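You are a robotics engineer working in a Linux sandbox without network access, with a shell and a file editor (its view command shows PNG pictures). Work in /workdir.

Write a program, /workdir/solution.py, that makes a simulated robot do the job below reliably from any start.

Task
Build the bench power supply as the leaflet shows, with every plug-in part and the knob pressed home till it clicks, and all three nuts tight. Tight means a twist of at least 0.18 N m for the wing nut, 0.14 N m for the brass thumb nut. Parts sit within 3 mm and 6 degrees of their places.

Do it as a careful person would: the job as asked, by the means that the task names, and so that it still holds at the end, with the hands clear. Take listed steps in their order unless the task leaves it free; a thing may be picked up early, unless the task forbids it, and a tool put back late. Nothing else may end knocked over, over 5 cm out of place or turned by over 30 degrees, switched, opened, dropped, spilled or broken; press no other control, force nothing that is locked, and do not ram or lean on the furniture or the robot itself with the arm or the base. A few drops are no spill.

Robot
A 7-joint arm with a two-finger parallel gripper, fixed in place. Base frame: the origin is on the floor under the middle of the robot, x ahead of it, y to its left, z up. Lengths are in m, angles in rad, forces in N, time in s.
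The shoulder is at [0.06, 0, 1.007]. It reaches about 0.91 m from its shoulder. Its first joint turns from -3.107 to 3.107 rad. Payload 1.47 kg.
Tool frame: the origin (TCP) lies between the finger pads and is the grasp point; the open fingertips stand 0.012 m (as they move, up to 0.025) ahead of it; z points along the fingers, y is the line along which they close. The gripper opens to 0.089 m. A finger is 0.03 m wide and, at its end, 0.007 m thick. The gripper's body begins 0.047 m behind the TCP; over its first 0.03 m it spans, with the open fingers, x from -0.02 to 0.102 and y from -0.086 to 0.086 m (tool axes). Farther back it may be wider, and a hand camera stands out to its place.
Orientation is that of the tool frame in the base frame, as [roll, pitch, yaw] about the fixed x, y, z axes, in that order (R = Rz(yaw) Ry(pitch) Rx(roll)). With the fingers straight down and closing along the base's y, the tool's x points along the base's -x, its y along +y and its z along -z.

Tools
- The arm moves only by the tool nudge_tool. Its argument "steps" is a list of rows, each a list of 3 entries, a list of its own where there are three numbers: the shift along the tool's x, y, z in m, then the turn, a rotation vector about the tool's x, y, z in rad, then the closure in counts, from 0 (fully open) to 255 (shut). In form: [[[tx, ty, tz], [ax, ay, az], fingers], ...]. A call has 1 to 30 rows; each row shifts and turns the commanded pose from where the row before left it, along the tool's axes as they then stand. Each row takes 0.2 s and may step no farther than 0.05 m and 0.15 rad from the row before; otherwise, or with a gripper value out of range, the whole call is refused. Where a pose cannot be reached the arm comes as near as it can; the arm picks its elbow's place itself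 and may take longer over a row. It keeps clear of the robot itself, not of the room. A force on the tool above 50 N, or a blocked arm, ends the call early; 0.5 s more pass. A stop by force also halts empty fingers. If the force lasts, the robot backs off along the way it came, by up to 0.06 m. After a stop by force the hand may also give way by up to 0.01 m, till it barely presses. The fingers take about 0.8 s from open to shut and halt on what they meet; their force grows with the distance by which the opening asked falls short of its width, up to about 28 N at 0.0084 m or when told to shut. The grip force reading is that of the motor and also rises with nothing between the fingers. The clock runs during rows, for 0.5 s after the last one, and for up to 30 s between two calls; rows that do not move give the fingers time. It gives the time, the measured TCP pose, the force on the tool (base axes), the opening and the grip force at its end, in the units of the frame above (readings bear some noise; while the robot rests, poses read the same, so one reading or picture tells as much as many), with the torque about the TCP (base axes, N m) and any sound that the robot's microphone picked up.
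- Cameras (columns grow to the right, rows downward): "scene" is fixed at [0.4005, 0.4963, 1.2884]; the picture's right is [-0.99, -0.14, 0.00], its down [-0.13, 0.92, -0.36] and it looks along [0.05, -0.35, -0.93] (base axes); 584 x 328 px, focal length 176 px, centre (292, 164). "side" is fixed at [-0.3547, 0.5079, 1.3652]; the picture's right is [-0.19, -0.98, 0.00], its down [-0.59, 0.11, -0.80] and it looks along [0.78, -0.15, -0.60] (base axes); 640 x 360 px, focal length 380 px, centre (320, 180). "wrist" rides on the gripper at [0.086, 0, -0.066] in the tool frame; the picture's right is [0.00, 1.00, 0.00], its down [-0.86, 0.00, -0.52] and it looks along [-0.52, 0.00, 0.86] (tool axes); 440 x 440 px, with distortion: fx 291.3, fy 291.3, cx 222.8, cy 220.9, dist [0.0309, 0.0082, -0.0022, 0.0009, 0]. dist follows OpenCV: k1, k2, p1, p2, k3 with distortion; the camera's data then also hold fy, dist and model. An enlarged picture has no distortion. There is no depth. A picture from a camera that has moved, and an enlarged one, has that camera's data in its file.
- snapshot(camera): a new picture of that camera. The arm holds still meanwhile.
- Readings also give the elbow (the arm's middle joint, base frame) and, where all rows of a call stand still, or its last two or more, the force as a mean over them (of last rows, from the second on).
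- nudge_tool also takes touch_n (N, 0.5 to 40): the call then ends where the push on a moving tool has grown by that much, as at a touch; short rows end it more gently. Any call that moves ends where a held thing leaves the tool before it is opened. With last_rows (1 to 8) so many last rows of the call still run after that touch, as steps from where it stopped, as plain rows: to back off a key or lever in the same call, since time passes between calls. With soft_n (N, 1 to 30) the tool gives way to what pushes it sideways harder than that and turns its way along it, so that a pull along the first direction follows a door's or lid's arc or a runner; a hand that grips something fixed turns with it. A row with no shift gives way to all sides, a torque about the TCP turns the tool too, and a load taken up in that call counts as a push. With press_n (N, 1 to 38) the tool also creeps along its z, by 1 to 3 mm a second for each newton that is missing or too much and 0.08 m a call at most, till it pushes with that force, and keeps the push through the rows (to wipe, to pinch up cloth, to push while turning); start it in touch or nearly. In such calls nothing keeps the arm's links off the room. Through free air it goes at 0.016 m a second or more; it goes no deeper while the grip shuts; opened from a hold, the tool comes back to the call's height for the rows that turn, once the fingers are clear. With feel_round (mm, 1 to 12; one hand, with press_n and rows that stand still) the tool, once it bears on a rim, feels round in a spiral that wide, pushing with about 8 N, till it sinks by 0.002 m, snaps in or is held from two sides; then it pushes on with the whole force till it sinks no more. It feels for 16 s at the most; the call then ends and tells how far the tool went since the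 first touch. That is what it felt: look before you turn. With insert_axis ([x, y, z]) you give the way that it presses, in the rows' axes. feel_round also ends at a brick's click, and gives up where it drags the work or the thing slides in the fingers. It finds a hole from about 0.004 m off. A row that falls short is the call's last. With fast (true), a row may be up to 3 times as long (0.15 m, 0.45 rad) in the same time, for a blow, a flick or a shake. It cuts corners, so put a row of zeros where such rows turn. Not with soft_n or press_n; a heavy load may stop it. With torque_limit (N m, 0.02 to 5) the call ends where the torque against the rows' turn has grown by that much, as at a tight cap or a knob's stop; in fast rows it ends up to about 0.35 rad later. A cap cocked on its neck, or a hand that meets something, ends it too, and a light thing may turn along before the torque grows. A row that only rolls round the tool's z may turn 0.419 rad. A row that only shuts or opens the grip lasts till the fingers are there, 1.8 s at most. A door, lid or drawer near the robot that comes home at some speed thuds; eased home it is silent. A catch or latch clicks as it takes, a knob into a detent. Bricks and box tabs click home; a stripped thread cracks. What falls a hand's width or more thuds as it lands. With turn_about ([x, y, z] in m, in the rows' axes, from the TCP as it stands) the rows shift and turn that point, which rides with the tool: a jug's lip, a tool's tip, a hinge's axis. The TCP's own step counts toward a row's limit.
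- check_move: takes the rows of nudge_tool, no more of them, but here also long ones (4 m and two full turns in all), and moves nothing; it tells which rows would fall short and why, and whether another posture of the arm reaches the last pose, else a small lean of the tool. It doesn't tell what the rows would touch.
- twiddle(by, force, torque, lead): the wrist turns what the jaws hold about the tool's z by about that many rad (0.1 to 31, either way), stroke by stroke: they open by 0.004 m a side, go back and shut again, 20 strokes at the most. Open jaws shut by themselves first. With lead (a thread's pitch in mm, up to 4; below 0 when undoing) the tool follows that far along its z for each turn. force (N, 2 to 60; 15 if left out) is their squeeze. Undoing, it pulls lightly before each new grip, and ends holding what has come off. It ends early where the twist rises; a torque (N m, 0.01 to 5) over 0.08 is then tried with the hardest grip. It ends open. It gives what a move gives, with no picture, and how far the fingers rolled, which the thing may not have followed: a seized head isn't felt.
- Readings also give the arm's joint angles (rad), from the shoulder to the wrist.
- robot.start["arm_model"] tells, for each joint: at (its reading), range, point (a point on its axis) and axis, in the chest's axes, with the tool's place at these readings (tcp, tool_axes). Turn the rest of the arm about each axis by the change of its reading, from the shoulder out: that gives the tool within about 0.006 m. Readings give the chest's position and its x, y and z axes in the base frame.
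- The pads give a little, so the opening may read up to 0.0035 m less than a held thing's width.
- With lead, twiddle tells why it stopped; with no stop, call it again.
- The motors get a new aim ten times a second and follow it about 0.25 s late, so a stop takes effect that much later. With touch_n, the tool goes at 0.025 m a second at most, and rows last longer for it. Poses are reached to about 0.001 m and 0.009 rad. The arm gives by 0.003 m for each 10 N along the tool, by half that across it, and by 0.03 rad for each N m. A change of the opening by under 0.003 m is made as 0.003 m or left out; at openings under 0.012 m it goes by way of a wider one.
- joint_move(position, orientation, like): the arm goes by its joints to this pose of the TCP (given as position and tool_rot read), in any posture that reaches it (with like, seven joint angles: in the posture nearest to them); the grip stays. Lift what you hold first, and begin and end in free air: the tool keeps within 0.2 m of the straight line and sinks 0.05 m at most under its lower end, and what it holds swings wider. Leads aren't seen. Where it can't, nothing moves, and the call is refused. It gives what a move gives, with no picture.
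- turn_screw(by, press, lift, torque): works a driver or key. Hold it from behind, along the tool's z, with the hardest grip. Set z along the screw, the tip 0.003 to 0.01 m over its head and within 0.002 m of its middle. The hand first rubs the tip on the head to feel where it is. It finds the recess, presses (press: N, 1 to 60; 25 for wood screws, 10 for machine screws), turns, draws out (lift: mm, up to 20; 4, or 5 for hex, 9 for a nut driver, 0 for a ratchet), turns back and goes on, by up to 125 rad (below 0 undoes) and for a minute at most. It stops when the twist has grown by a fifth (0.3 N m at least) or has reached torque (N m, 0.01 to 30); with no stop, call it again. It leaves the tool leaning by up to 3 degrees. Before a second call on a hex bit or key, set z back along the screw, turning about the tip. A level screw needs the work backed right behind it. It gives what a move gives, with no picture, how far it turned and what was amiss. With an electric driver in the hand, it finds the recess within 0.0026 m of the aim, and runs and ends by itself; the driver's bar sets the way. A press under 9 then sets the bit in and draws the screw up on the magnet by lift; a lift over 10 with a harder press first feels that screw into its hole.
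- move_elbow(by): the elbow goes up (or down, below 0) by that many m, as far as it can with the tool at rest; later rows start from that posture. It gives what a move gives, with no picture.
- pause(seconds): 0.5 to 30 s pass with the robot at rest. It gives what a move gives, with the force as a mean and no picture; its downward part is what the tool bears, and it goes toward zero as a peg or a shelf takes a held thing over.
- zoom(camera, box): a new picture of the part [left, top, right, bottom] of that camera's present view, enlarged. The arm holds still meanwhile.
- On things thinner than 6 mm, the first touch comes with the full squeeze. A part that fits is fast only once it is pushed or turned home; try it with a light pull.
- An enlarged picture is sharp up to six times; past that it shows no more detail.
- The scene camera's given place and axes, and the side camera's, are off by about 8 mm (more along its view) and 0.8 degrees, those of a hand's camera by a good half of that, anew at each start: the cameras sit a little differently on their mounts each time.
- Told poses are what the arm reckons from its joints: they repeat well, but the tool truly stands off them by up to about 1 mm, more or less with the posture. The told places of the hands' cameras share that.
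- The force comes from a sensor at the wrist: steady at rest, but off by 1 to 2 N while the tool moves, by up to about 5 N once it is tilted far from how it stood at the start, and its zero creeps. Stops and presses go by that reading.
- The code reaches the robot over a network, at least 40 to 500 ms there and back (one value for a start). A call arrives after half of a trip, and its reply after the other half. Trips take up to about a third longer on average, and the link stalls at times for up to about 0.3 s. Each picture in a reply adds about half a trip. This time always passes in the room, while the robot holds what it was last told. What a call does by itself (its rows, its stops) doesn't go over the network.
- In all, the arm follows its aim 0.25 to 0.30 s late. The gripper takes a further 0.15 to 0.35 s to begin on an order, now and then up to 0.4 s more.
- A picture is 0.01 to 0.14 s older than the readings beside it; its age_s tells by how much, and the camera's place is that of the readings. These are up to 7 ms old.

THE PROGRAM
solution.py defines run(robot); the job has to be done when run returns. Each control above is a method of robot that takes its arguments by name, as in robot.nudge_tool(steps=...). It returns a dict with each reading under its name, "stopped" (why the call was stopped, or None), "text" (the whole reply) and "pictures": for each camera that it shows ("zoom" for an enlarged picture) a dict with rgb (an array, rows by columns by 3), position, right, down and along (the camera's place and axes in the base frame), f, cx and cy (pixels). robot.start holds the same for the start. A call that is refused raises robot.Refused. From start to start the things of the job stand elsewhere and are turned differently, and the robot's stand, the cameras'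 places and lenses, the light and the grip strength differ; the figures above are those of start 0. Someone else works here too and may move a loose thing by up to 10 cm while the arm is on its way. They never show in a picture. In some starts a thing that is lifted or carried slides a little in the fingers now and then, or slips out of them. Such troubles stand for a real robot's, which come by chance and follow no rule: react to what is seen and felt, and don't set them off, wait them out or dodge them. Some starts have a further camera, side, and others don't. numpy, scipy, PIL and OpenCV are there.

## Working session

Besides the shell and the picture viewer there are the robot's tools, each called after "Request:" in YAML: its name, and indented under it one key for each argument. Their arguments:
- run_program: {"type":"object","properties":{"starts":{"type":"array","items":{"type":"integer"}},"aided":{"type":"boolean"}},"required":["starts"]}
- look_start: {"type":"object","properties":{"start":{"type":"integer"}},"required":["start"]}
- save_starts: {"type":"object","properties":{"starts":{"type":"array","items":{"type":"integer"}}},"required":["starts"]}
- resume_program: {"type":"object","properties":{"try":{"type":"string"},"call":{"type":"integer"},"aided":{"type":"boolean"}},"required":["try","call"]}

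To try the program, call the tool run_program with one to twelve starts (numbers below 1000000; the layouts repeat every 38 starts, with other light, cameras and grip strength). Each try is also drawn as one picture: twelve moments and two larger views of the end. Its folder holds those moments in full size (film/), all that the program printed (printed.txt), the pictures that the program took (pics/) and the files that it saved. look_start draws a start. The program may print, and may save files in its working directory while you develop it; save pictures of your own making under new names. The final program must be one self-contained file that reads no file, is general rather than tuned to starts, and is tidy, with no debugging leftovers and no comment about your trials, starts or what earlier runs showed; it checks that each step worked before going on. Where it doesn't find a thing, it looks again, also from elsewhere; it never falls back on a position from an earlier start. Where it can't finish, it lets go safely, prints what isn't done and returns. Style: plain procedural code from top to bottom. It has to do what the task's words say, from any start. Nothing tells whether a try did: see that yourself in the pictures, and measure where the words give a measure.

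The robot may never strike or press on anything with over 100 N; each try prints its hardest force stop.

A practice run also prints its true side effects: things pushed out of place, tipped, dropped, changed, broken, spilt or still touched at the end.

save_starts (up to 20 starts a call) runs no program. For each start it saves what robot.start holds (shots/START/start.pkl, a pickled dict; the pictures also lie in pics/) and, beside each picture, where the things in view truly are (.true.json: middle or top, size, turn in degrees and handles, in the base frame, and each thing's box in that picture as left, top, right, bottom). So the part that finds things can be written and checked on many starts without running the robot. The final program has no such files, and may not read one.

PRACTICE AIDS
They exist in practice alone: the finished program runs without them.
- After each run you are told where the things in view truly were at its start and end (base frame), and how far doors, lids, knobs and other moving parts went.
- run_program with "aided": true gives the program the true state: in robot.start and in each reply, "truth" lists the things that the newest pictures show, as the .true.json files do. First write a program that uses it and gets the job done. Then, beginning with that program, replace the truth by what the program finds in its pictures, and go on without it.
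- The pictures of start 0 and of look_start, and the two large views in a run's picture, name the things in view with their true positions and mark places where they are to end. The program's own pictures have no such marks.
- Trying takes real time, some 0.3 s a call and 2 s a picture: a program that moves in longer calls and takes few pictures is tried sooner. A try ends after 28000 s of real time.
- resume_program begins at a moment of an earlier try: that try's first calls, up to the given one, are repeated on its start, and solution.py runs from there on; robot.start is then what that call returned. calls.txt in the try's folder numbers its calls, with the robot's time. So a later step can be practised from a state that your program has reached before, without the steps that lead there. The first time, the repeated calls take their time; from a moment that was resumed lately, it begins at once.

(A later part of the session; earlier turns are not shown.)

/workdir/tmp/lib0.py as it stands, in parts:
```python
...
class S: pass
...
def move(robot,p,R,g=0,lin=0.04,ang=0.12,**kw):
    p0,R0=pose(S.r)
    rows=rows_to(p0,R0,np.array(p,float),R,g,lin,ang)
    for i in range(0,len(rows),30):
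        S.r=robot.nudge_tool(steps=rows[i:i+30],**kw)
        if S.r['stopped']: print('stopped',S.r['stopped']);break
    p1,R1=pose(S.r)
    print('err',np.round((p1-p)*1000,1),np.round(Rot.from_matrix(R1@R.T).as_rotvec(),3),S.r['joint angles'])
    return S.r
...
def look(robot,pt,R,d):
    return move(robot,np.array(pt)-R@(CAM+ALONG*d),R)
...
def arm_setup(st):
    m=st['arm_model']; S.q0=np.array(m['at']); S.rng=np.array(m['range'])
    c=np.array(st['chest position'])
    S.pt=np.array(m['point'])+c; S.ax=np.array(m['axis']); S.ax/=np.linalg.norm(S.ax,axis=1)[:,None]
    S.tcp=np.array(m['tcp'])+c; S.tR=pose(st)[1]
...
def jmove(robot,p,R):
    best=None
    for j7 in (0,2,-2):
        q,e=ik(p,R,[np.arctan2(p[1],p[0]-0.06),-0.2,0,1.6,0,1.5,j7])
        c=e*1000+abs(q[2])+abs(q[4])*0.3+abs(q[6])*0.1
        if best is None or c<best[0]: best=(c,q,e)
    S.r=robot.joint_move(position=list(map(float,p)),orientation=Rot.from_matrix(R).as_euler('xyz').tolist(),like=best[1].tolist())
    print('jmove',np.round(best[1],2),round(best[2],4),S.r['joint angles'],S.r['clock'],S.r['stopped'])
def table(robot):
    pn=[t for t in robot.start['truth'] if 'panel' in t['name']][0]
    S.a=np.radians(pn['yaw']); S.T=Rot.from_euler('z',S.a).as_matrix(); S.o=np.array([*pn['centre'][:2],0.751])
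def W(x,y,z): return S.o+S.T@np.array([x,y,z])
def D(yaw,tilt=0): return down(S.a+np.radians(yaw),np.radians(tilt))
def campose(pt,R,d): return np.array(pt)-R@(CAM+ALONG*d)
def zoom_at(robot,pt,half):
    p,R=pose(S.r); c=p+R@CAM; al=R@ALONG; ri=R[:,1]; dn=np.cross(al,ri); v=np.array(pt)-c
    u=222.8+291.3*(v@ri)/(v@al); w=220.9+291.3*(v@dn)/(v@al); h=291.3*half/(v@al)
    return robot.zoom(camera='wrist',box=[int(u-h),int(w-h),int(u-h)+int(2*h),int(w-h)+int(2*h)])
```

Request:
run_program:
  starts: [0,5,6,13]
  aided: true

```text
start 0: the program ran to its end; ended at 13 s after 14 calls; force stops 0; side effects: none; picture: runs/005_start0/film.png
truly, at the start (base frame, m): red rubber pad middle [0.233, 0.614, 0.762], turned -45.0 degrees; copper ring transformer middle [0.047, 0.446, 0.765], turned -44.0 degrees; steel clamp disc middle [0.105, 0.487, 0.764], turned -45.0 degrees; white spacer middle [0.485, 0.113, 0.768], turned -17.0 degrees; white spacer middle [0.661, 0.016, 0.768], turned -67.0 degrees; black meter panel middle [0.325, 0.226, 0.77], turned -45.0 degrees; wing nut middle [0.357, 0.559, 0.758], turned 138.0 degrees; orange plug-in relay middle [0.736, 0.084, 0.761], turned -34.0 degrees; white plug-in relay middle [0.616, 0.113, 0.761], turned 14.0 degrees; purple plug-in relay middle [0.686, 0.218, 0.761], turned -50.0 degrees; red blade fuse middle [0.113, 0.408, 0.756], turned -137.0 degrees; yellow blade fuse middle [0.256, 0.343, 0.756], turned -62.0 degrees; finned rectifier middle [0.177, 0.476, 0.765], turned -177.0 degrees; green regulator card middle [0.66, 0.074, 0.782], turned -45.0 degrees; green terminal block middle [0.579, -0.047, 0.757], turned -95.0 degrees; blue can capacitor middle [0.539, 0.146, 0.763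], turned 84.0 degrees
truly, at the end (base frame, m): red rubber pad middle [0.233, 0.614, 0.762], turned -45.0 degrees; copper ring transformer middle [0.047, 0.446, 0.765], turned -44.0 degrees; steel clamp disc middle [0.105, 0.487, 0.764], turned -45.0 degrees; white spacer middle [0.485, 0.113, 0.768], turned -17.0 degrees; white spacer middle [0.661, 0.016, 0.768], turned -67.0 degrees; black meter panel middle [0.325, 0.226, 0.77], turned -45.0 degrees; wing nut middle [0.357, 0.559, 0.758], turned 138.0 degrees; orange plug-in relay middle [0.736, 0.084, 0.761], turned -34.0 degrees; white plug-in relay middle [0.616, 0.113, 0.761], turned 14.0 degrees; purple plug-in relay middle [0.686, 0.218, 0.761], turned -50.0 degrees; red blade fuse middle [0.113, 0.408, 0.756], turned -137.0 degrees; yellow blade fuse middle [0.256, 0.343, 0.756], turned -62.0 degrees; finned rectifier middle [0.177, 0.476, 0.765], turned -177.0 degrees; green regulator card middle [0.66, 0.074, 0.782], turned -45.0 degrees; green terminal block middle [0.579, -0.047, 0.757], turned -95.0 degrees; blue can capacitor middle [0.539, 0.146, 0.763], turned 84.0 degrees
jmove [ 0.72 -0.33 -0.    2.19  0.03  0.93 -0.08] 0.0 [0.709, -0.328, 0.009, 2.19, 0.028, 0.932, -0.084] 3.6 None
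err [-0.4 -0.7  1.9] [ 0.003  0.006 -0.001] [0.833, -0.162, 0.508, 1.991, -0.119, 0.997, 0.613]
err [ 0.6 -0.3 -0.1] [0.006 0.001 0.004] [0.511, 0.054, -0.483, 1.775, 0.304, 1.079, -0.867]

start 5: the program ran to its end; ended at 18 s after 14 calls; force stops 0; side effects: none; picture: runs/005_start5/film.png
truly, at the start (base frame, m): red rubber pad middle [0.233, 0.685, 0.762], turned -45.0 degrees; copper ring transformer middle [0.124, 0.669, 0.764], turned -87.0 degrees; steel clamp disc middle [0.105, 0.558, 0.764], turned -45.0 degrees; white spacer middle [0.428, 0.156, 0.768], turned 106.0 degrees; white spacer middle [0.614, 0.107, 0.768], turned 32.0 degrees; black meter panel middle [0.325, 0.296, 0.77], turned -45.0 degrees; wing nut middle [0.32, 0.567, 0.757], turned 82.0 degrees; orange plug-in relay middle [0.717, 0.102, 0.756], turned -36.0 degrees; white plug-in relay middle [0.56, 0.157, 0.761], turned 8.0 degrees; purple plug-in relay middle [0.498, 0.039, 0.757], turned -130.0 degrees; red blade fuse middle [0.283, 0.582, 0.756], turned 48.0 degrees; yellow blade fuse middle [0.192, 0.541, 0.756], turned 78.0 degrees; finned rectifier middle [0.333, 0.644, 0.765], turned 49.0 degrees; green regulator card middle [0.66, 0.144, 0.782], turned -45.0 degrees; green terminal block middle [0.494, 0.144, 0.757], turned 49.0 degrees; blue can capacitor middle [0.597, 0.244, 0.764], turned -116.0 degrees
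truly, at the end (base frame, m): red rubber pad middle [0.233, 0.685, 0.762], turned -45.0 degrees; copper ring transformer middle [0.124, 0.669, 0.764], turned -87.0 degrees; steel clamp disc middle [0.105, 0.558, 0.764], turned -45.0 degrees; white spacer middle [0.428, 0.156, 0.768], turned 106.0 degrees; white spacer middle [0.614, 0.107, 0.768], turned 32.0 degrees; black meter panel middle [0.325, 0.296, 0.77], turned -45.0 degrees; wing nut middle [0.32, 0.567, 0.757], turned 82.0 degrees; orange plug-in relay middle [0.717, 0.102, 0.756], turned -36.0 degrees; white plug-in relay middle [0.56, 0.157, 0.761], turned 8.0 degrees; purple plug-in relay middle [0.498, 0.039, 0.757], turned -130.0 degrees; red blade fuse middle [0.283, 0.582, 0.756], turned 48.0 degrees; yellow blade fuse middle [0.192, 0.541, 0.756], turned 78.0 degrees; finned rectifier middle [0.333, 0.644, 0.765], turned 49.0 degrees; green regulator card middle [0.66, 0.144, 0.782], turned -45.0 degrees; green terminal block middle [0.494, 0.144, 0.757], turned 49.0 degrees; blue can capacitor middle [0.597, 0.244, 0.764], turned -116.0 degrees
jmove [ 0.83 -0.16  0.    2.03 -0.02  0.92  0.06] 0.0 [0.766, -0.161, 0.063, 2.03, -0.007, 0.927, 0.044] 3.7 None
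err [0.7 0.5 1. ] [ 0.002 -0.005 -0.002] [1.0, 0.108, 0.435, 1.717, -0.295, 1.056, 0.754]
err [-1.8  0.2 -2.5] [ 0.002 -0.    -0.002] [0.546, 0.07, -0.375, 1.77, 0.262, 1.03, -0.712]

start 6: the program ran to its end; ended at 15 s after 14 calls; force stops 0; side effects: none; picture: runs/005_start6/film.png
truly, at the start (base frame, m): red rubber pad middle [0.499, 0.32, 0.762], turned -90.0 degrees; copper ring transformer middle [0.411, 0.353, 0.765], turned 22.0 degrees; steel clamp disc middle [0.319, 0.32, 0.764], turned -90.0 degrees; white spacer middle [0.226, -0.38, 0.746], turned 89.0 degrees; white spacer middle [0.395, -0.252, 0.768], turned -78.0 degrees; black meter panel middle [0.289, -0.02, 0.77], turned -90.0 degrees; orange plug-in relay middle [0.281, -0.324, 0.761], turned 156.0 degrees; white plug-in relay middle [0.54, -0.254, 0.761], turned 163.0 degrees; purple plug-in relay middle [0.506, -0.207, 0.774], turned -107.0 degrees; red blade fuse middle [0.506, 0.277, 0.758], turned -170.0 degrees; yellow blade fuse middle [0.393, 0.224, 0.756], turned 123.0 degrees; finned rectifier middle [0.308, 0.135, 0.765], turned 14.0 degrees; green regulator card middle [0.419, -0.365, 0.782], turned -90.0 degrees; green terminal block middle [0.402, -0.288, 0.757], turned 19.0 degrees; blue can capacitor middle [0.442, -0.247, 0.764], turned -65.0 degrees; blue can capacitor middle [0.292, -0.411, 0.764], turned 107.0 degrees
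truly, at the end (base frame, m): red rubber pad middle [0.499, 0.32, 0.762], turned -90.0 degrees; copper ring transformer middle [0.411, 0.353, 0.765], turned 22.0 degrees; steel clamp disc middle [0.319, 0.32, 0.764], turned -90.0 degrees; white spacer middle [0.226, -0.38, 0.746], turned 89.0 degrees; white spacer middle [0.395, -0.252, 0.768], turned -78.0 degrees; black meter panel middle [0.289, -0.02, 0.77], turned -90.0 degrees; orange plug-in relay middle [0.281, -0.324, 0.761], turned 156.0 degrees; white plug-in relay middle [0.54, -0.254, 0.761], turned 163.0 degrees; purple plug-in relay middle [0.506, -0.207, 0.774], turned -107.0 degrees; red blade fuse middle [0.506, 0.277, 0.758], turned -170.0 degrees; yellow blade fuse middle [0.393, 0.224, 0.756], turned 123.0 degrees; finned rectifier middle [0.308, 0.135, 0.765], turned 14.0 degrees; green regulator card middle [0.419, -0.365, 0.782], turned -90.0 degrees; green terminal block middle [0.402, -0.288, 0.757], turned 19.0 degrees; blue can capacitor middle [0.442, -0.247, 0.764], turned -65.0 degrees; blue can capacitor middle [0.292, -0.411, 0.764], turned 107.0 degrees
jmove [-0.07 -0.76 -0.    2.49  0.03  1.06 -0.08] 0.0 [-0.07, -0.759, -0.002, 2.489, 0.026, 1.063, -0.082] 4.1 None
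err [ 0.1 -0.4  0.9] [0. 0. 0.] [0.021, -0.552, 0.623, 2.246, 0.126, 1.068, 0.572]
err [-0.5 -0.8  0.1] [0.003 0.002 0.003] [-0.052, -0.344, -0.754, 2.077, 0.019, 1.077, -0.813]

start 13: the program ran to its end; ended at 14 s after 14 calls; force stops 0; side effects: none; picture: runs/005_start13/film.png
truly, at the start (base frame, m): red rubber pad middle [0.549, 0.42, 0.762], turned -90.0 degrees; copper ring transformer middle [0.453, 0.487, 0.764], turned 78.0 degrees; steel clamp disc middle [0.369, 0.42, 0.764], turned -90.0 degrees; white spacer middle [0.296, -0.127, 0.768], turned -92.0 degrees; white spacer middle [0.371, -0.157, 0.768], turned -29.0 degrees; black meter panel middle [0.339, 0.08, 0.77], turned -90.0 degrees; wing nut middle [0.37, 0.197, 0.757], turned 11.0 degrees; orange plug-in relay middle [0.525, -0.334, 0.757], turned -90.0 degrees; white plug-in relay middle [0.439, -0.2, 0.761], turned -68.0 degrees; purple plug-in relay middle [0.315, -0.24, 0.761], turned -44.0 degrees; red blade fuse middle [0.425, 0.322, 0.756], turned 31.0 degrees; yellow blade fuse middle [0.563, 0.289, 0.756], turned -62.0 degrees; finned rectifier middle [0.473, 0.287, 0.773], turned 55.0 degrees; green regulator card middle [0.469, -0.265, 0.782], turned -90.0 degrees; green terminal block middle [0.351, -0.331, 0.75], turned -94.0 degrees; blue can capacitor middle [0.32, -0.289, 0.764], turned 27.0 degrees
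truly, at the end (base frame, m): red rubber pad middle [0.549, 0.42, 0.762], turned -90.0 degrees; copper ring transformer middle [0.453, 0.487, 0.764], turned 78.0 degrees; steel clamp disc middle [0.369, 0.42, 0.764], turned -90.0 degrees; white spacer middle [0.296, -0.127, 0.768], turned -92.0 degrees; white spacer middle [0.371, -0.157, 0.768], turned -29.0 degrees; black meter panel middle [0.339, 0.08, 0.77], turned -90.0 degrees; wing nut middle [0.37, 0.197, 0.757], turned 11.0 degrees; orange plug-in relay middle [0.525, -0.334, 0.757], turned -90.0 degrees; white plug-in relay middle [0.439, -0.2, 0.761], turned -68.0 degrees; purple plug-in relay middle [0.315, -0.24, 0.761], turned -44.0 degrees; red blade fuse middle [0.425, 0.322, 0.756], turned 31.0 degrees; yellow blade fuse middle [0.563, 0.289, 0.756], turned -62.0 degrees; finned rectifier middle [0.473, 0.287, 0.773], turned 55.0 degrees; green regulator card middle [0.469, -0.265, 0.782], turned -90.0 degrees; green terminal block middle [0.351, -0.331, 0.75], turned -94.0 degrees; blue can capacitor middle [0.32, -0.289, 0.764], turned 27.0 degrees
jmove [ 0.24 -0.54  0.    2.35 -0.1   0.99  0.28] 0.0 [0.223, -0.541, 0.017, 2.354, -0.089, 0.99, 0.272] 3.8 None
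err [ 0.8 -0.8  1.2] [ 0.001  0.    -0.002] [0.323, -0.068, 0.532, 1.888, -0.258, 1.094, 0.953]
err [ 0.2 -0.8 -1.6] [0.003 0.    0.001] [0.12, -0.473, -0.641, 2.208, -0.124, 1.016, -0.459]
```

```bash
cd /workdir && ls runs/005_start0 && cat > tmp/ortho.py <<'E'
import sys,cv2,json,glob,numpy as np
def load(f):
    j=json.load(open(f[:-4]+'.json')); j={k:(np.array(v) if isinstance(v,list) else v) for k,v in j.items()}
    j['rgb']=cv2.imread(f)[:,:,::-1].copy(); return j
def ortho(pics,o,a,box,res,z=0):
    T=np.array([[np.cos(a),-np.sin(a),0],[np.sin(a),np.cos(a),0],[0,0,1]])
    xs=np.arange(box[0],box[1],res); ys=np.arange(box[3],box[2],-res)
    X,Y=np.meshgrid(xs,ys); P=np.stack([X,Y,X*0+z],-1)@T.T+o
    out=np.zeros(X.shape+(3,),np.uint8); best=np.full(X.shape,-1e9)
    for p in pics:
        v=P-p['position']; d=v@p['along']; u=p['cx']+p['f']*(v@p['right'])/d-0.5; w=p['cy']+p['f']*(v@p['down'])/d-0.5
        H,Wd=p['rgb'].shape[:2]
        m=np.minimum(np.minimum(u,Wd-1-u),np.minimum(w,H-1-w)); sc=np.where((m>0)&(d>0),m+p['f'],-2e9)
        im=cv2.remap(p['rgb'],u.astype('f4'),w.astype('f4'),cv2.INTER_CUBIC)
        k=sc>best; out[k]=im[k]; best[k]=sc[k]
    return out
if __name__=='__main__':
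    rows=[]
    for d in sys.argv[2:]:
        fr=json.load(open(d+'/frame.json'))
        pics=[load(f) for f in sorted(glob.glob(d+'/pics/*.png')) if 'zoom' in f or ('wrist' in f and '000_' not in f)]
        rows.append(ortho(pics,np.array(fr['o']),fr['a'],(-0.47,0.5,-0.1,0.32),0.0006))
    cv2.imwrite(sys.argv[1],np.vstack(rows)[:,:,::-1])
E
python3 tmp/ortho.py tmp/t.png runs/005_start0 runs/005_start5;python3 tmp/ortho.py tmp/t2.png runs/005_start6 runs/005_start13
```

```text
calls.txt
film
film.png
frame.json
pics
printed.txt
solution.py
```

View /workdir/tmp/t.png

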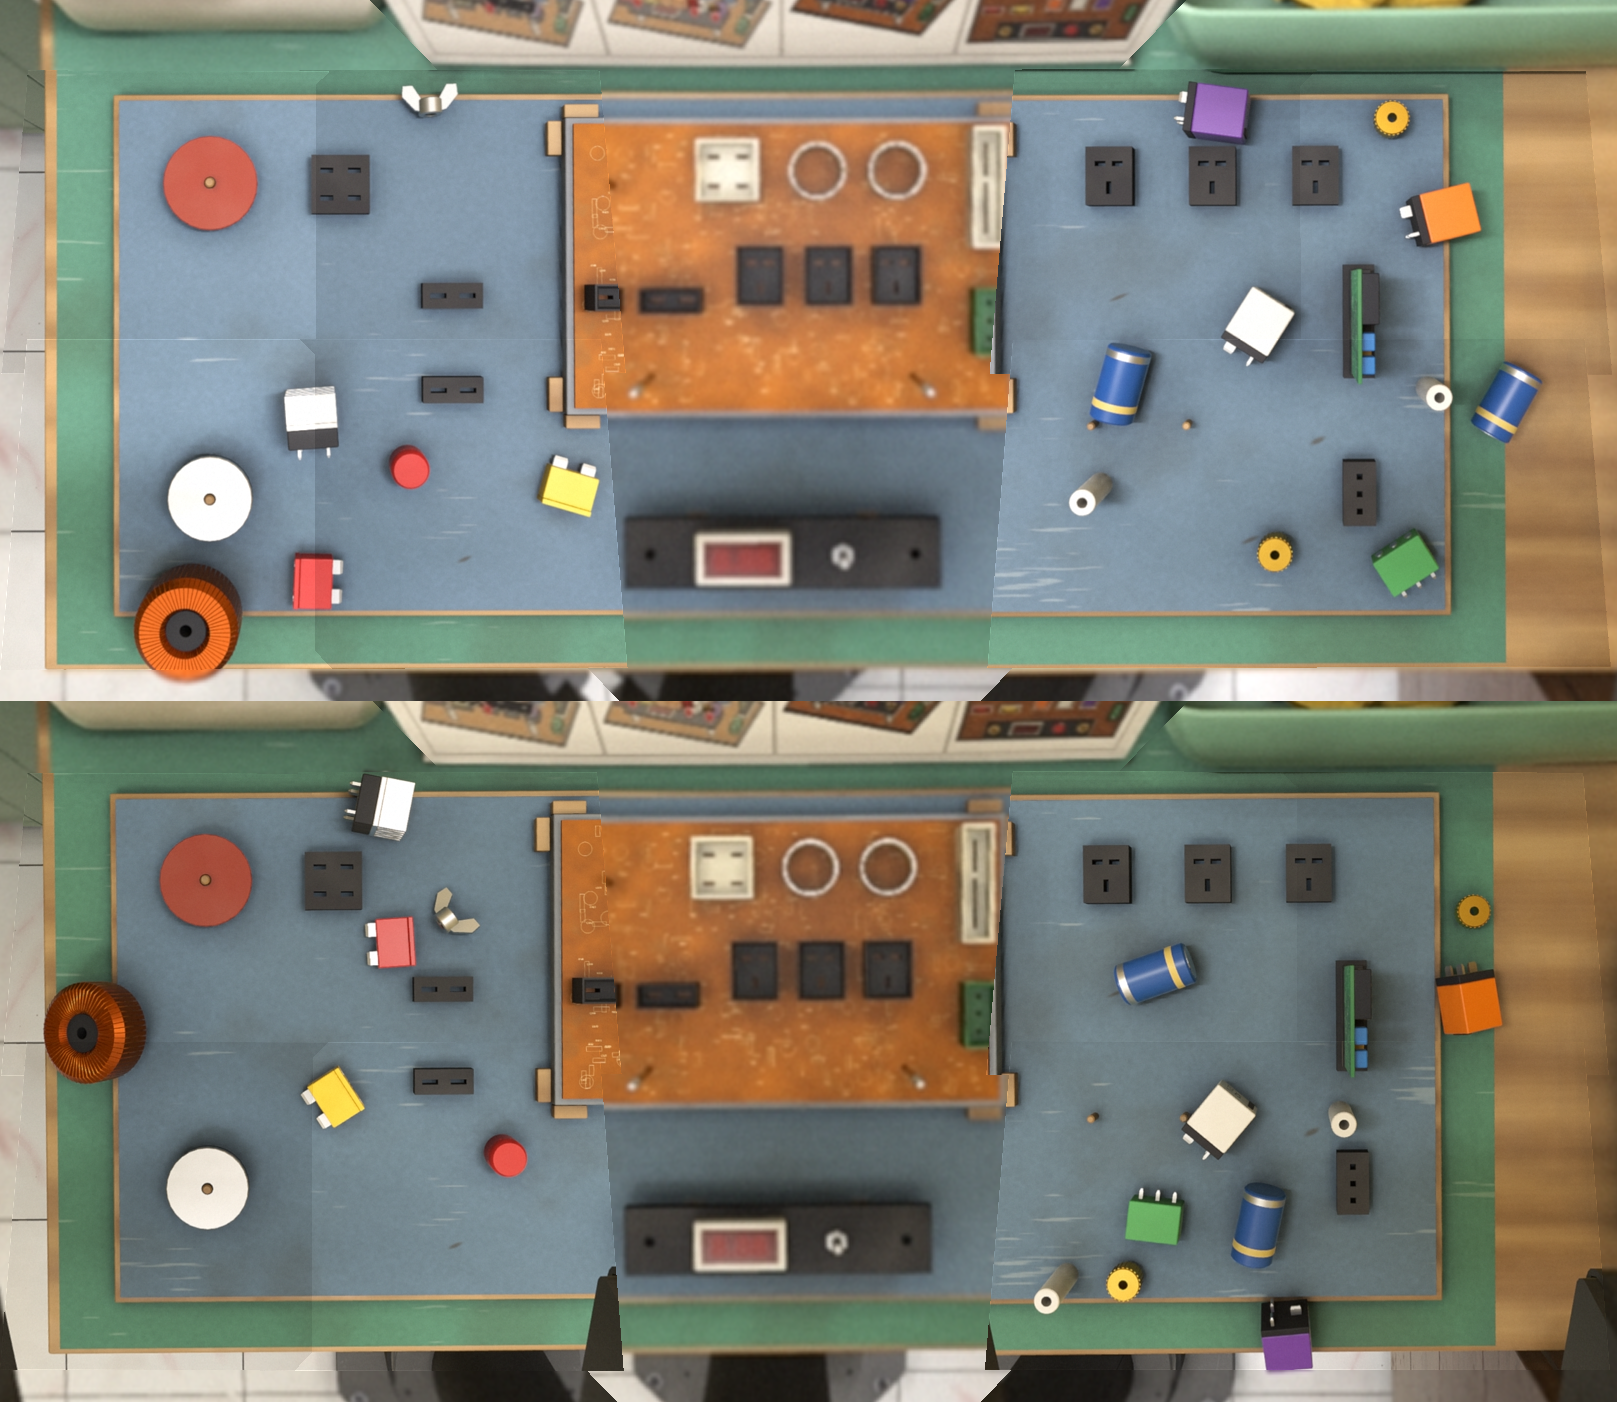

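View /workdir/tmp/t2.png

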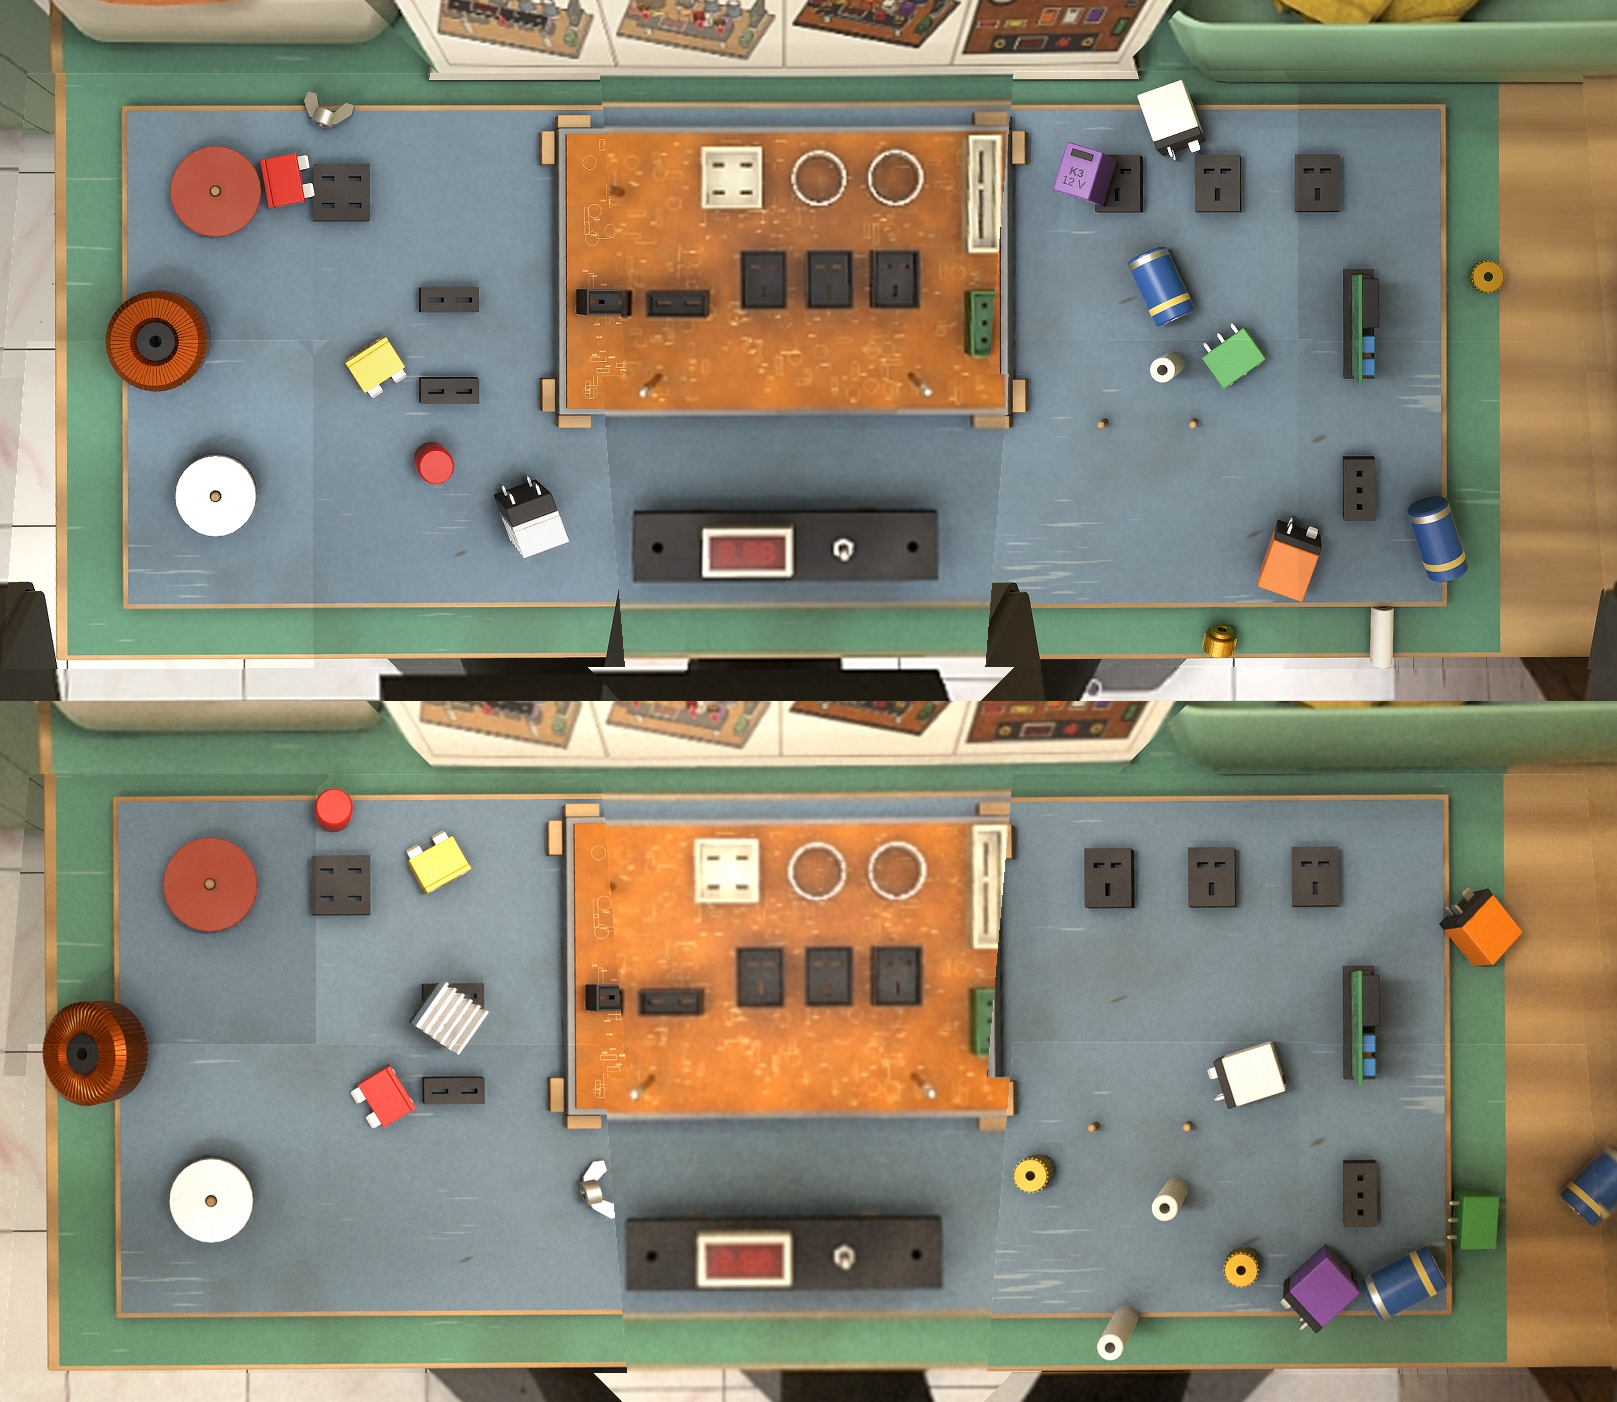

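```bash
cd /workdir && sed -i "s/^    print('err'/    if 0: print('err'/; s/^    print('jmove'/    if S.r['stopped']: print('jmove'/" tmp/lib0.py && cat tmp/lib0.py > solution.py; cat >> solution.py <<'E'
LOG=[]
def keep(tag,r):
    p=list(r['pictures'].values())[0]
    LOG.append(dict(tag=tag,pic=p,pos=S.r['position'],rot=S.r['tool_rot'],q=S.r['joint angles'],gap=S.r['finger_gap']))
def rest(robot,g=0):
    S.r=robot.nudge_tool(steps=[[[0,0,0],[0,0,0],g]]*2)
def run(robot):
    S.r=robot.start; arm_setup(robot.start); table(robot)
    json.dump({'o':S.o.tolist(),'a':S.a},open('frame.json','w'))
    R=D(-90,-20)
    jmove(robot,campose(W(0,0.09,0),R,0.42),R)
    B=(0.0,0.165,0.01)
    for yaw,tilt,d in [(-90,-31,0.27),(-90,-10,0.27),(-45,-10,0.27),(0,-31,0.27),(0,0,0.27),(45,0,0.27),(45,-31,0.27),(-135,-10,0.27),(180,-31,0.27),(180,0,0.27),(135,0,0.27),(135,-31,0.4),(-90,-31,0.42)]:
        R=D(yaw,tilt); jmove(robot,campose(W(*B),R,d),R); rest(robot)
        for dx in (-0.065,0.065):
            for dy in (-0.035,0.035):
                keep(('board',yaw,tilt,d),zoom_at(robot,W(B[0]+dx,B[1]+dy,B[2]),0.065))
    L=dict(pad=(-340,210,10),disc=(-340,30,12),trafo=(-352,-41,14),rect=(-281,72,14),fuse=(-279,-21,5),knob=(-222,44,8),wing=(-213,258,7),
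           panel1=(-50,0,15),panel2=(50,0,15),spacer=(193,33,17),cap=(208,95,12),relay=(286,126,10),card=(344,129,30),term=(373,-13,6),nut=(294,-6,5),
           hrelay=(258,215,3),hterm=(345,27,3),hfuse=(-200,87,3),hrect=(-265,210,3))
    for yaw,tilt in [(-90,-31),(0,20),(180,20),(60,20)]:
        for i,(k,v) in enumerate(L.items()):
            v=np.array(v)/1000.; R=D(yaw,tilt)
            if i==0: jmove(robot,campose(W(*v),R,0.27),R)
            else: look(robot,W(*v),R,0.27)
            rest(robot)
            keep((k,yaw,tilt),zoom_at(robot,W(*v),0.05 if 'panel' in k else 0.04 if k in('pad','disc','trafo','card') else 0.03))
    R=D(-90,-31); jmove(robot,campose(W(0,0.1,0),R,0.3),R)
    for g in (0,100,170,220,255):
        S.r=robot.nudge_tool(steps=[[[0,0,0],[0,0,0],g]]*6)
        keep(('fingers',g),robot.zoom(camera='wrist',box=[0,0,440,440]))
        if g>150: keep(('fingersz',g),robot.zoom(camera='wrist',box=[140,250,300,410]))
    pickle.dump(LOG,open('log.pkl','wb'))
E
```

```text
(no output)
```

Request:
run_program:
  starts: [0]
  aided: true

```text
start 0: the program crashed; ended at 119 s after 137 calls; force stops 0; side effects: none; picture: runs/006_start0/film.png
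truly, at the start (base frame, m): red rubber pad middle [0.233, 0.614, 0.762], turned -45.0 degrees; copper ring transformer middle [0.047, 0.446, 0.765], turned -44.0 degrees; steel clamp disc middle [0.105, 0.487, 0.764], turned -45.0 degrees; white spacer middle [0.485, 0.113, 0.768], turned -17.0 degrees; white spacer middle [0.661, 0.016, 0.768], turned -67.0 degrees; black meter panel middle [0.325, 0.226, 0.77], turned -45.0 degrees; wing nut middle [0.357, 0.559, 0.758], turned 138.0 degrees; orange plug-in relay middle [0.736, 0.084, 0.761], turned -34.0 degrees; white plug-in relay middle [0.616, 0.113, 0.761], turned 14.0 degrees; purple plug-in relay middle [0.686, 0.218, 0.761], turned -50.0 degrees; red blade fuse middle [0.113, 0.408, 0.756], turned -137.0 degrees; yellow blade fuse middle [0.256, 0.343, 0.756], turned -62.0 degrees; finned rectifier middle [0.177, 0.476, 0.765], turned -177.0 degrees; green regulator card middle [0.66, 0.074, 0.782], turned -45.0 degrees; green terminal block middle [0.579, -0.047, 0.757], turned -95.0 degrees; blue can capacitor middle [0.539, 0.146, 0.763], turned 84.0 degrees
truly, at the end (base frame, m): red rubber pad middle [0.233, 0.614, 0.762], turned -45.0 degrees; copper ring transformer middle [0.047, 0.446, 0.765], turned -44.0 degrees; steel clamp disc middle [0.105, 0.487, 0.764], turned -45.0 degrees; white spacer middle [0.485, 0.113, 0.768], turned -17.0 degrees; white spacer middle [0.661, 0.016, 0.768], turned -67.0 degrees; black meter panel middle [0.325, 0.226, 0.77], turned -45.0 degrees; wing nut middle [0.357, 0.559, 0.758], turned 138.0 degrees; orange plug-in relay middle [0.736, 0.084, 0.761], turned -34.0 degrees; white plug-in relay middle [0.616, 0.113, 0.761], turned 14.0 degrees; purple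 plug-in relay middle [0.686, 0.218, 0.761], turned -50.0 degrees; red blade fuse middle [0.113, 0.408, 0.756], turned -137.0 degrees; yellow blade fuse middle [0.256, 0.343, 0.756], turned -62.0 degrees; finned rectifier middle [0.177, 0.476, 0.765], turned -177.0 degrees; green regulator card middle [0.66, 0.074, 0.782], turned -45.0 degrees; green terminal block middle [0.579, -0.047, 0.757], turned -95.0 degrees; blue can capacitor middle [0.539, 0.146, 0.763], turned 84.0 degrees
Traceback (most recent call last):
  File "solution.py", line 96, in run
    if i==0: jmove(robot,campose(W(*v),R,0.27),R)
             ~~~~~^^^^^^^^^^^^^^^^^^^^^^^^^^^^^^^
  File "solution.py", line 61, in jmove
    S.r=robot.joint_move(position=list(map(float,p)),orientation=Rot.from_matrix(R).as_euler('xyz').tolist(),like=best[1].tolist())
        ~~~~~~~~~~~~~~~~^^^^^^^^^^^^^^^^^^^^^^^^^^^^^^^^^^^^^^^^^^^^^^^^^^^^^^^^^^^^^^^^^^^^^^^^^^^^^^^^^^^^^^^^^^^^^^^^^^^^^^^^^^^
Refused: it found no way there; nothing moved
```

```bash
cd /workdir && python3 - <<'E'
s=open('solution.py').read()
a=s.index("    for yaw,tilt,d in [(-90,-31,0.27)"); b=s.index("    L=dict(")
s=s[:a]+s[b:]
s=s.replace("[(-90,-31),(0,20),(180,20),(60,20)]","[(0,20),(180,20),(70,20),(-90,10)]")
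s=s.replace("""            if i==0: jmove(robot,campose(W(*v),R,0.27),R)
            else: look(robot,W(*v),R,0.27)
""","""            if yaw==-90 and v[1]>0.15: continue
            try: jmove(robot,campose(W(*v),R,0.27),R)
            except robot.Refused: continue
""")
open('solution.py','w').write(s)
E
```

```text
(no output)
```

Request:
run_program:
  starts: [0]
  aided: true

```text
start 0: the program ran to its end; ended at 254 s after 223 calls; force stops 0; side effects: none; picture: runs/007_start0/film.png
truly, at the start (base frame, m): red rubber pad middle [0.233, 0.614, 0.762], turned -45.0 degrees; copper ring transformer middle [0.047, 0.446, 0.765], turned -44.0 degrees; steel clamp disc middle [0.105, 0.487, 0.764], turned -45.0 degrees; white spacer middle [0.485, 0.113, 0.768], turned -17.0 degrees; white spacer middle [0.661, 0.016, 0.768], turned -67.0 degrees; black meter panel middle [0.325, 0.226, 0.77], turned -45.0 degrees; wing nut middle [0.357, 0.559, 0.758], turned 138.0 degrees; orange plug-in relay middle [0.736, 0.084, 0.761], turned -34.0 degrees; white plug-in relay middle [0.616, 0.113, 0.761], turned 14.0 degrees; purple plug-in relay middle [0.686, 0.218, 0.761], turned -50.0 degrees; red blade fuse middle [0.113, 0.408, 0.756], turned -137.0 degrees; yellow blade fuse middle [0.256, 0.343, 0.756], turned -62.0 degrees; finned rectifier middle [0.177, 0.476, 0.765], turned -177.0 degrees; green regulator card middle [0.66, 0.074, 0.782], turned -45.0 degrees; green terminal block middle [0.579, -0.047, 0.757], turned -95.0 degrees; blue can capacitor middle [0.539, 0.146, 0.763], turned 84.0 degrees
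truly, at the end (base frame, m): red rubber pad middle [0.233, 0.614, 0.762], turned -45.0 degrees; copper ring transformer middle [0.047, 0.446, 0.765], turned -44.0 degrees; steel clamp disc middle [0.105, 0.487, 0.764], turned -45.0 degrees; white spacer middle [0.485, 0.113, 0.768], turned -17.0 degrees; white spacer middle [0.661, 0.016, 0.768], turned -67.0 degrees; black meter panel middle [0.325, 0.226, 0.77], turned -45.0 degrees; wing nut middle [0.357, 0.559, 0.758], turned 138.0 degrees; orange plug-in relay middle [0.736, 0.084, 0.761], turned -34.0 degrees; white plug-in relay middle [0.616, 0.113, 0.761], turned 14.0 degrees; purple plug-in relay middle [0.686, 0.218, 0.761], turned -50.0 degrees; red blade fuse middle [0.113, 0.408, 0.756], turned -137.0 degrees; yellow blade fuse middle [0.256, 0.343, 0.756], turned -62.0 degrees; finned rectifier middle [0.177, 0.476, 0.765], turned -177.0 degrees; green regulator card middle [0.66, 0.074, 0.782], turned -45.0 degrees; green terminal block middle [0.579, -0.047, 0.757], turned -95.0 degrees; blue can capacitor middle [0.539, 0.146, 0.763], turned 84.0 degrees
```

```bash
cd /workdir && cat > tmp/calib0.py <<'E'
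import sys; sys.path.insert(0,'tmp')
from ortho import *
import pickle
from scipy.spatial.transform import Rotation as Rot
from scipy.optimize import least_squares
fs=sorted(glob.glob('runs/006_start0/pics/*zoom.png')); print(len(fs))
pics=[load(f) for f in fs]
fr=json.load(open('runs/006_start0/frame.json')); o=np.array(fr['o']); a=fr['a']
T=Rot.from_euler('z',a).as_matrix()
def camR(p):
    R=np.array([p['right'],p['down'],p['along']]).T; u,_,v=np.linalg.svd(R); return u@v
box=(-0.125,0.135,0.08,0.26); res=0.0003; z0=0.008
# patches matched against the reference view in the rectified board plane
def rect(p): 
    im=ortho([p],o,a,box,res,z0); g=cv2.cvtColor(im,cv2.COLOR_RGB2GRAY).astype('f4')
    h=cv2.cvtColor(im,cv2.COLOR_RGB2HSV); m=((h[...,0]>5)&(h[...,0]<25)&(h[...,1]>120)&(h[...,2]>60)).astype('u1')
    m=cv2.erode(cv2.morphologyEx(m,cv2.MORPH_CLOSE,np.ones((7,7))),np.ones((15,15)))
    b=im[...,2].astype('f4'); hp=cv2.GaussianBlur(b,(0,0),0.8)-cv2.GaussianBlur(b,(0,0),5)
    return np.clip(hp*5+100,0,255).astype('u1'),m
sift=cv2.SIFT_create(contrastThreshold=0.02); F=[]
for p in pics[:52]:
    g,m=rect(p); k,d=sift.detectAndCompute(g,m); F.append((np.array([q.pt for q in k]),d))
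def topix(p,xy):
    P=np.c_[box[0]+xy[:,0]*res,box[3]-xy[:,1]*res,np.full(len(xy),z0)]@T.T+o; v=P-p['position']
    return np.c_[v@p['right']/(v@p['along']),v@p['down']/(v@p['along']),np.ones(len(xy))]
M=[]
bf=cv2.BFMatcher()
for i in range(52):
    for j in range(i+1,52):
        if i//4==j//4 or i%4!=j%4: continue
        ms=[m for m,n in bf.knnMatch(F[i][1],F[j][1],k=2) if m.distance<0.75*n.distance]
        if len(ms)<12: continue
        A=F[i][0][[m.queryIdx for m in ms]];B=F[j][0][[m.trainIdx for m in ms]]
        H,inl=cv2.estimateAffine2D(A,B,ransacReprojThreshold=1.2); inl=inl.ravel()>0
        if inl.sum()<12: continue
        k=np.where(inl)[0][:: max(1,inl.sum()//25)]
        M.append((i,j,topix(pics[i],A[k]),topix(pics[j],B[k])))
print(len(M))
def hit(i,r,x,per):
    p=pics[i];R=camR(p); c=p['position']+R@x[:3]; R=R@Rot.from_rotvec(x[3:6]).as_matrix()
    if per: c=c+x[8+i//4*6:11+i//4*6]; R=Rot.from_rotvec(x[11+i//4*6:14+i//4*6]).as_matrix()@R
    d=(r*[1+x[7],1+x[7],1])@R.T; return (c+d*((o[2]+x[6]-c[2])/d[:,2])[:,None])[:,:2]
def res_(x,per,ff):
    r=np.concatenate([(hit(i,A,x,per)-hit(j,B,x,per)).ravel() for i,j,A,B in M])*1000
    pr=[x[7]*(1 if ff else 1e6)]
    if per: pr=np.r_[pr,(x[8:].reshape(-1,6)*[300,300,300,300,300,300]).ravel()]
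    return np.r_[r,pr]
for per,ff in((0,0),(0,1),(1,1),(1,0)):
    x=np.zeros(8+78*per);x[6]=z0
    s=least_squares(res_,x,args=(per,ff),x_scale=1e-3,loss='soft_l1',f_scale=0.3)
    print(per,ff,'rms',np.sqrt(np.mean(s.fun**2)),'t',np.round(s.x[:3]*1000,2),'r deg',np.round(np.degrees(s.x[3:6]),3),'z',s.x[6],'f',s.x[7])
    if per and not ff: print(np.round(s.x[8:].reshape(-1,6)*1000,2))
    if not per and not ff: np.save('tmp/cal0_rigid.npy',s.x)
np.save('tmp/cal0.npy',s.x)
E
time python3 tmp/calib0.py
```

```text
71
312
0 0 rms 0.19373179539601537 t [ 0.45 -0.67  4.83] r deg [0.383 0.019 0.179] z 0.012648171515139405 f 8.455434356529836e-10
0 1 rms 0.19325019320626802 t [ 0.45 -0.66  4.8 ] r deg [0.386 0.019 0.18 ] z 0.012681291522753603 f 0.002080628507453981
1 1 rms 0.3517572687623096 t [-1.2000e-01 -2.1000e-01  2.1391e+02] r deg [ 0.335  0.097 -0.065] z 0.011190656197625081 f -0.0005593943243462086
1 0 rms 0.3517931861276167 t [-1.2000e-01 -2.0000e-01  2.1393e+02] r deg [ 0.339  0.097 -0.064] z 0.01119115499876462 f -7.368342284815832e-12
[[-2.0000e-02 -5.7000e-01  4.0000e-02  2.0000e-02 -7.8000e-01  8.0000e-01]
 [-1.9000e-01  6.2000e-01  3.9000e-01 -2.5000e-01 -1.3000e-01 -3.7000e-01]
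 [ 3.0000e-02 -8.5000e-01  5.7000e-01 -9.0000e-02 -1.6000e-01 -1.2000e-01]
 [-2.6000e-01  3.6000e-01  3.5000e-01 -1.3000e-01  2.0000e-02  5.0000e-02]
 [ 2.3000e-01  1.0000e-01 -3.4000e-01 -2.3700e+00  3.2500e+00 -6.8000e-01]
 [-4.0000e-02 -4.6000e-01 -3.0000e-02  7.5000e-01  2.7000e-01 -2.5000e-01]
 [ 1.0000e-02  2.8000e-01  5.1000e-01  3.0000e-02 -6.0000e-02  2.0000e-02]
 [ 8.0000e-02  2.9000e-01  8.0000e-02  6.0000e-02 -4.0000e-02 -4.5000e-01]
 [-1.3000e-01  9.0000e-02  5.0000e-02 -1.0000e-02 -7.0000e-02  2.0000e-01]
 [ 7.0000e-02  5.0000e-02  2.9000e-01  8.0000e-02  2.8000e-01  1.6000e-01]
 [-3.9000e-01 -3.2000e-01  2.8000e-01  4.6000e-01  7.2000e-01  1.0000e-02]
 [ 1.4000e-01 -1.0000e-01 -1.0182e+02 -3.0000e-02 -3.0000e-02  5.3000e-01]
 [ 4.9000e-01  3.1000e-01 -1.1791e+02  6.0000e-02 -1.0000e-01  1.5000e-01]]
real	2m23.535s
user	2m44.573s
sys	0m1.012s
```

```bash
cd /workdir && cat > tmp/close.py <<'E'
import sys; sys.path.insert(0,'tmp')
from ortho import *
import pickle
from scipy.spatial.transform import Rotation as Rot
fr=json.load(open('runs/006_start0/frame.json')); o=np.array(fr['o']); a=fr['a']
T=Rot.from_euler('z',a).as_matrix(); x=np.load('tmp/cal0_rigid.npy')
def camR(p):
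    R=np.array([p['right'],p['down'],p['along']]).T; u,_,v=np.linalg.svd(R); return u@v
def conv(p):
    R=camR(p); c=p['position']+R@x[:3]; R=R@Rot.from_rotvec(x[3:6]).as_matrix()
    return dict(rgb=p['rgb'],f=p['f'],cx=p['cx'],cy=p['cy'],R=T.T@R,c=T.T@(c-o)*1000)
fs=sorted(glob.glob('runs/006_start0/pics/*zoom.png'))
V={'board':[conv(load(f)) for f in fs[:52]]}
for k,f in zip('pad disc trafo rect fuse knob wing panel1 panel2 spacer cap relay card term nut hrelay hterm hfuse hrect'.split(),fs[52:]): V[k]=[conv(load(f))]
for l in pickle.load(open('runs/007_start0/log.pkl','rb')):
    v=conv(l['pic']); v['gap']=l['gap']; v['raw']={k:q for k,q in l['pic'].items() if k!='rgb'}; V.setdefault(l['tag'][0],[]).append(v)
pickle.dump(V,open('tmp/V0.pkl','wb'))
def sheet(keys,out,sz=330):
    rows=[]
    for k in keys:
        ims=[cv2.resize(v['rgb'][::-1,::-1,::-1],(sz,sz),interpolation=cv2.INTER_AREA) for v in V[k][:5]]
        ims+=[ims[0]*0]*(5-len(ims)); rows.append(np.hstack(ims))
    cv2.imwrite(out,np.vstack(rows))
sheet('pad disc trafo rect wing'.split(),'tmp/t.png'); sheet('fuse knob cap relay term'.split(),'tmp/t2.png'); sheet('panel1 panel2 spacer card nut'.split(),'tmp/t3.png')
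E
python3 tmp/close.py
```

```text
(no output)
```

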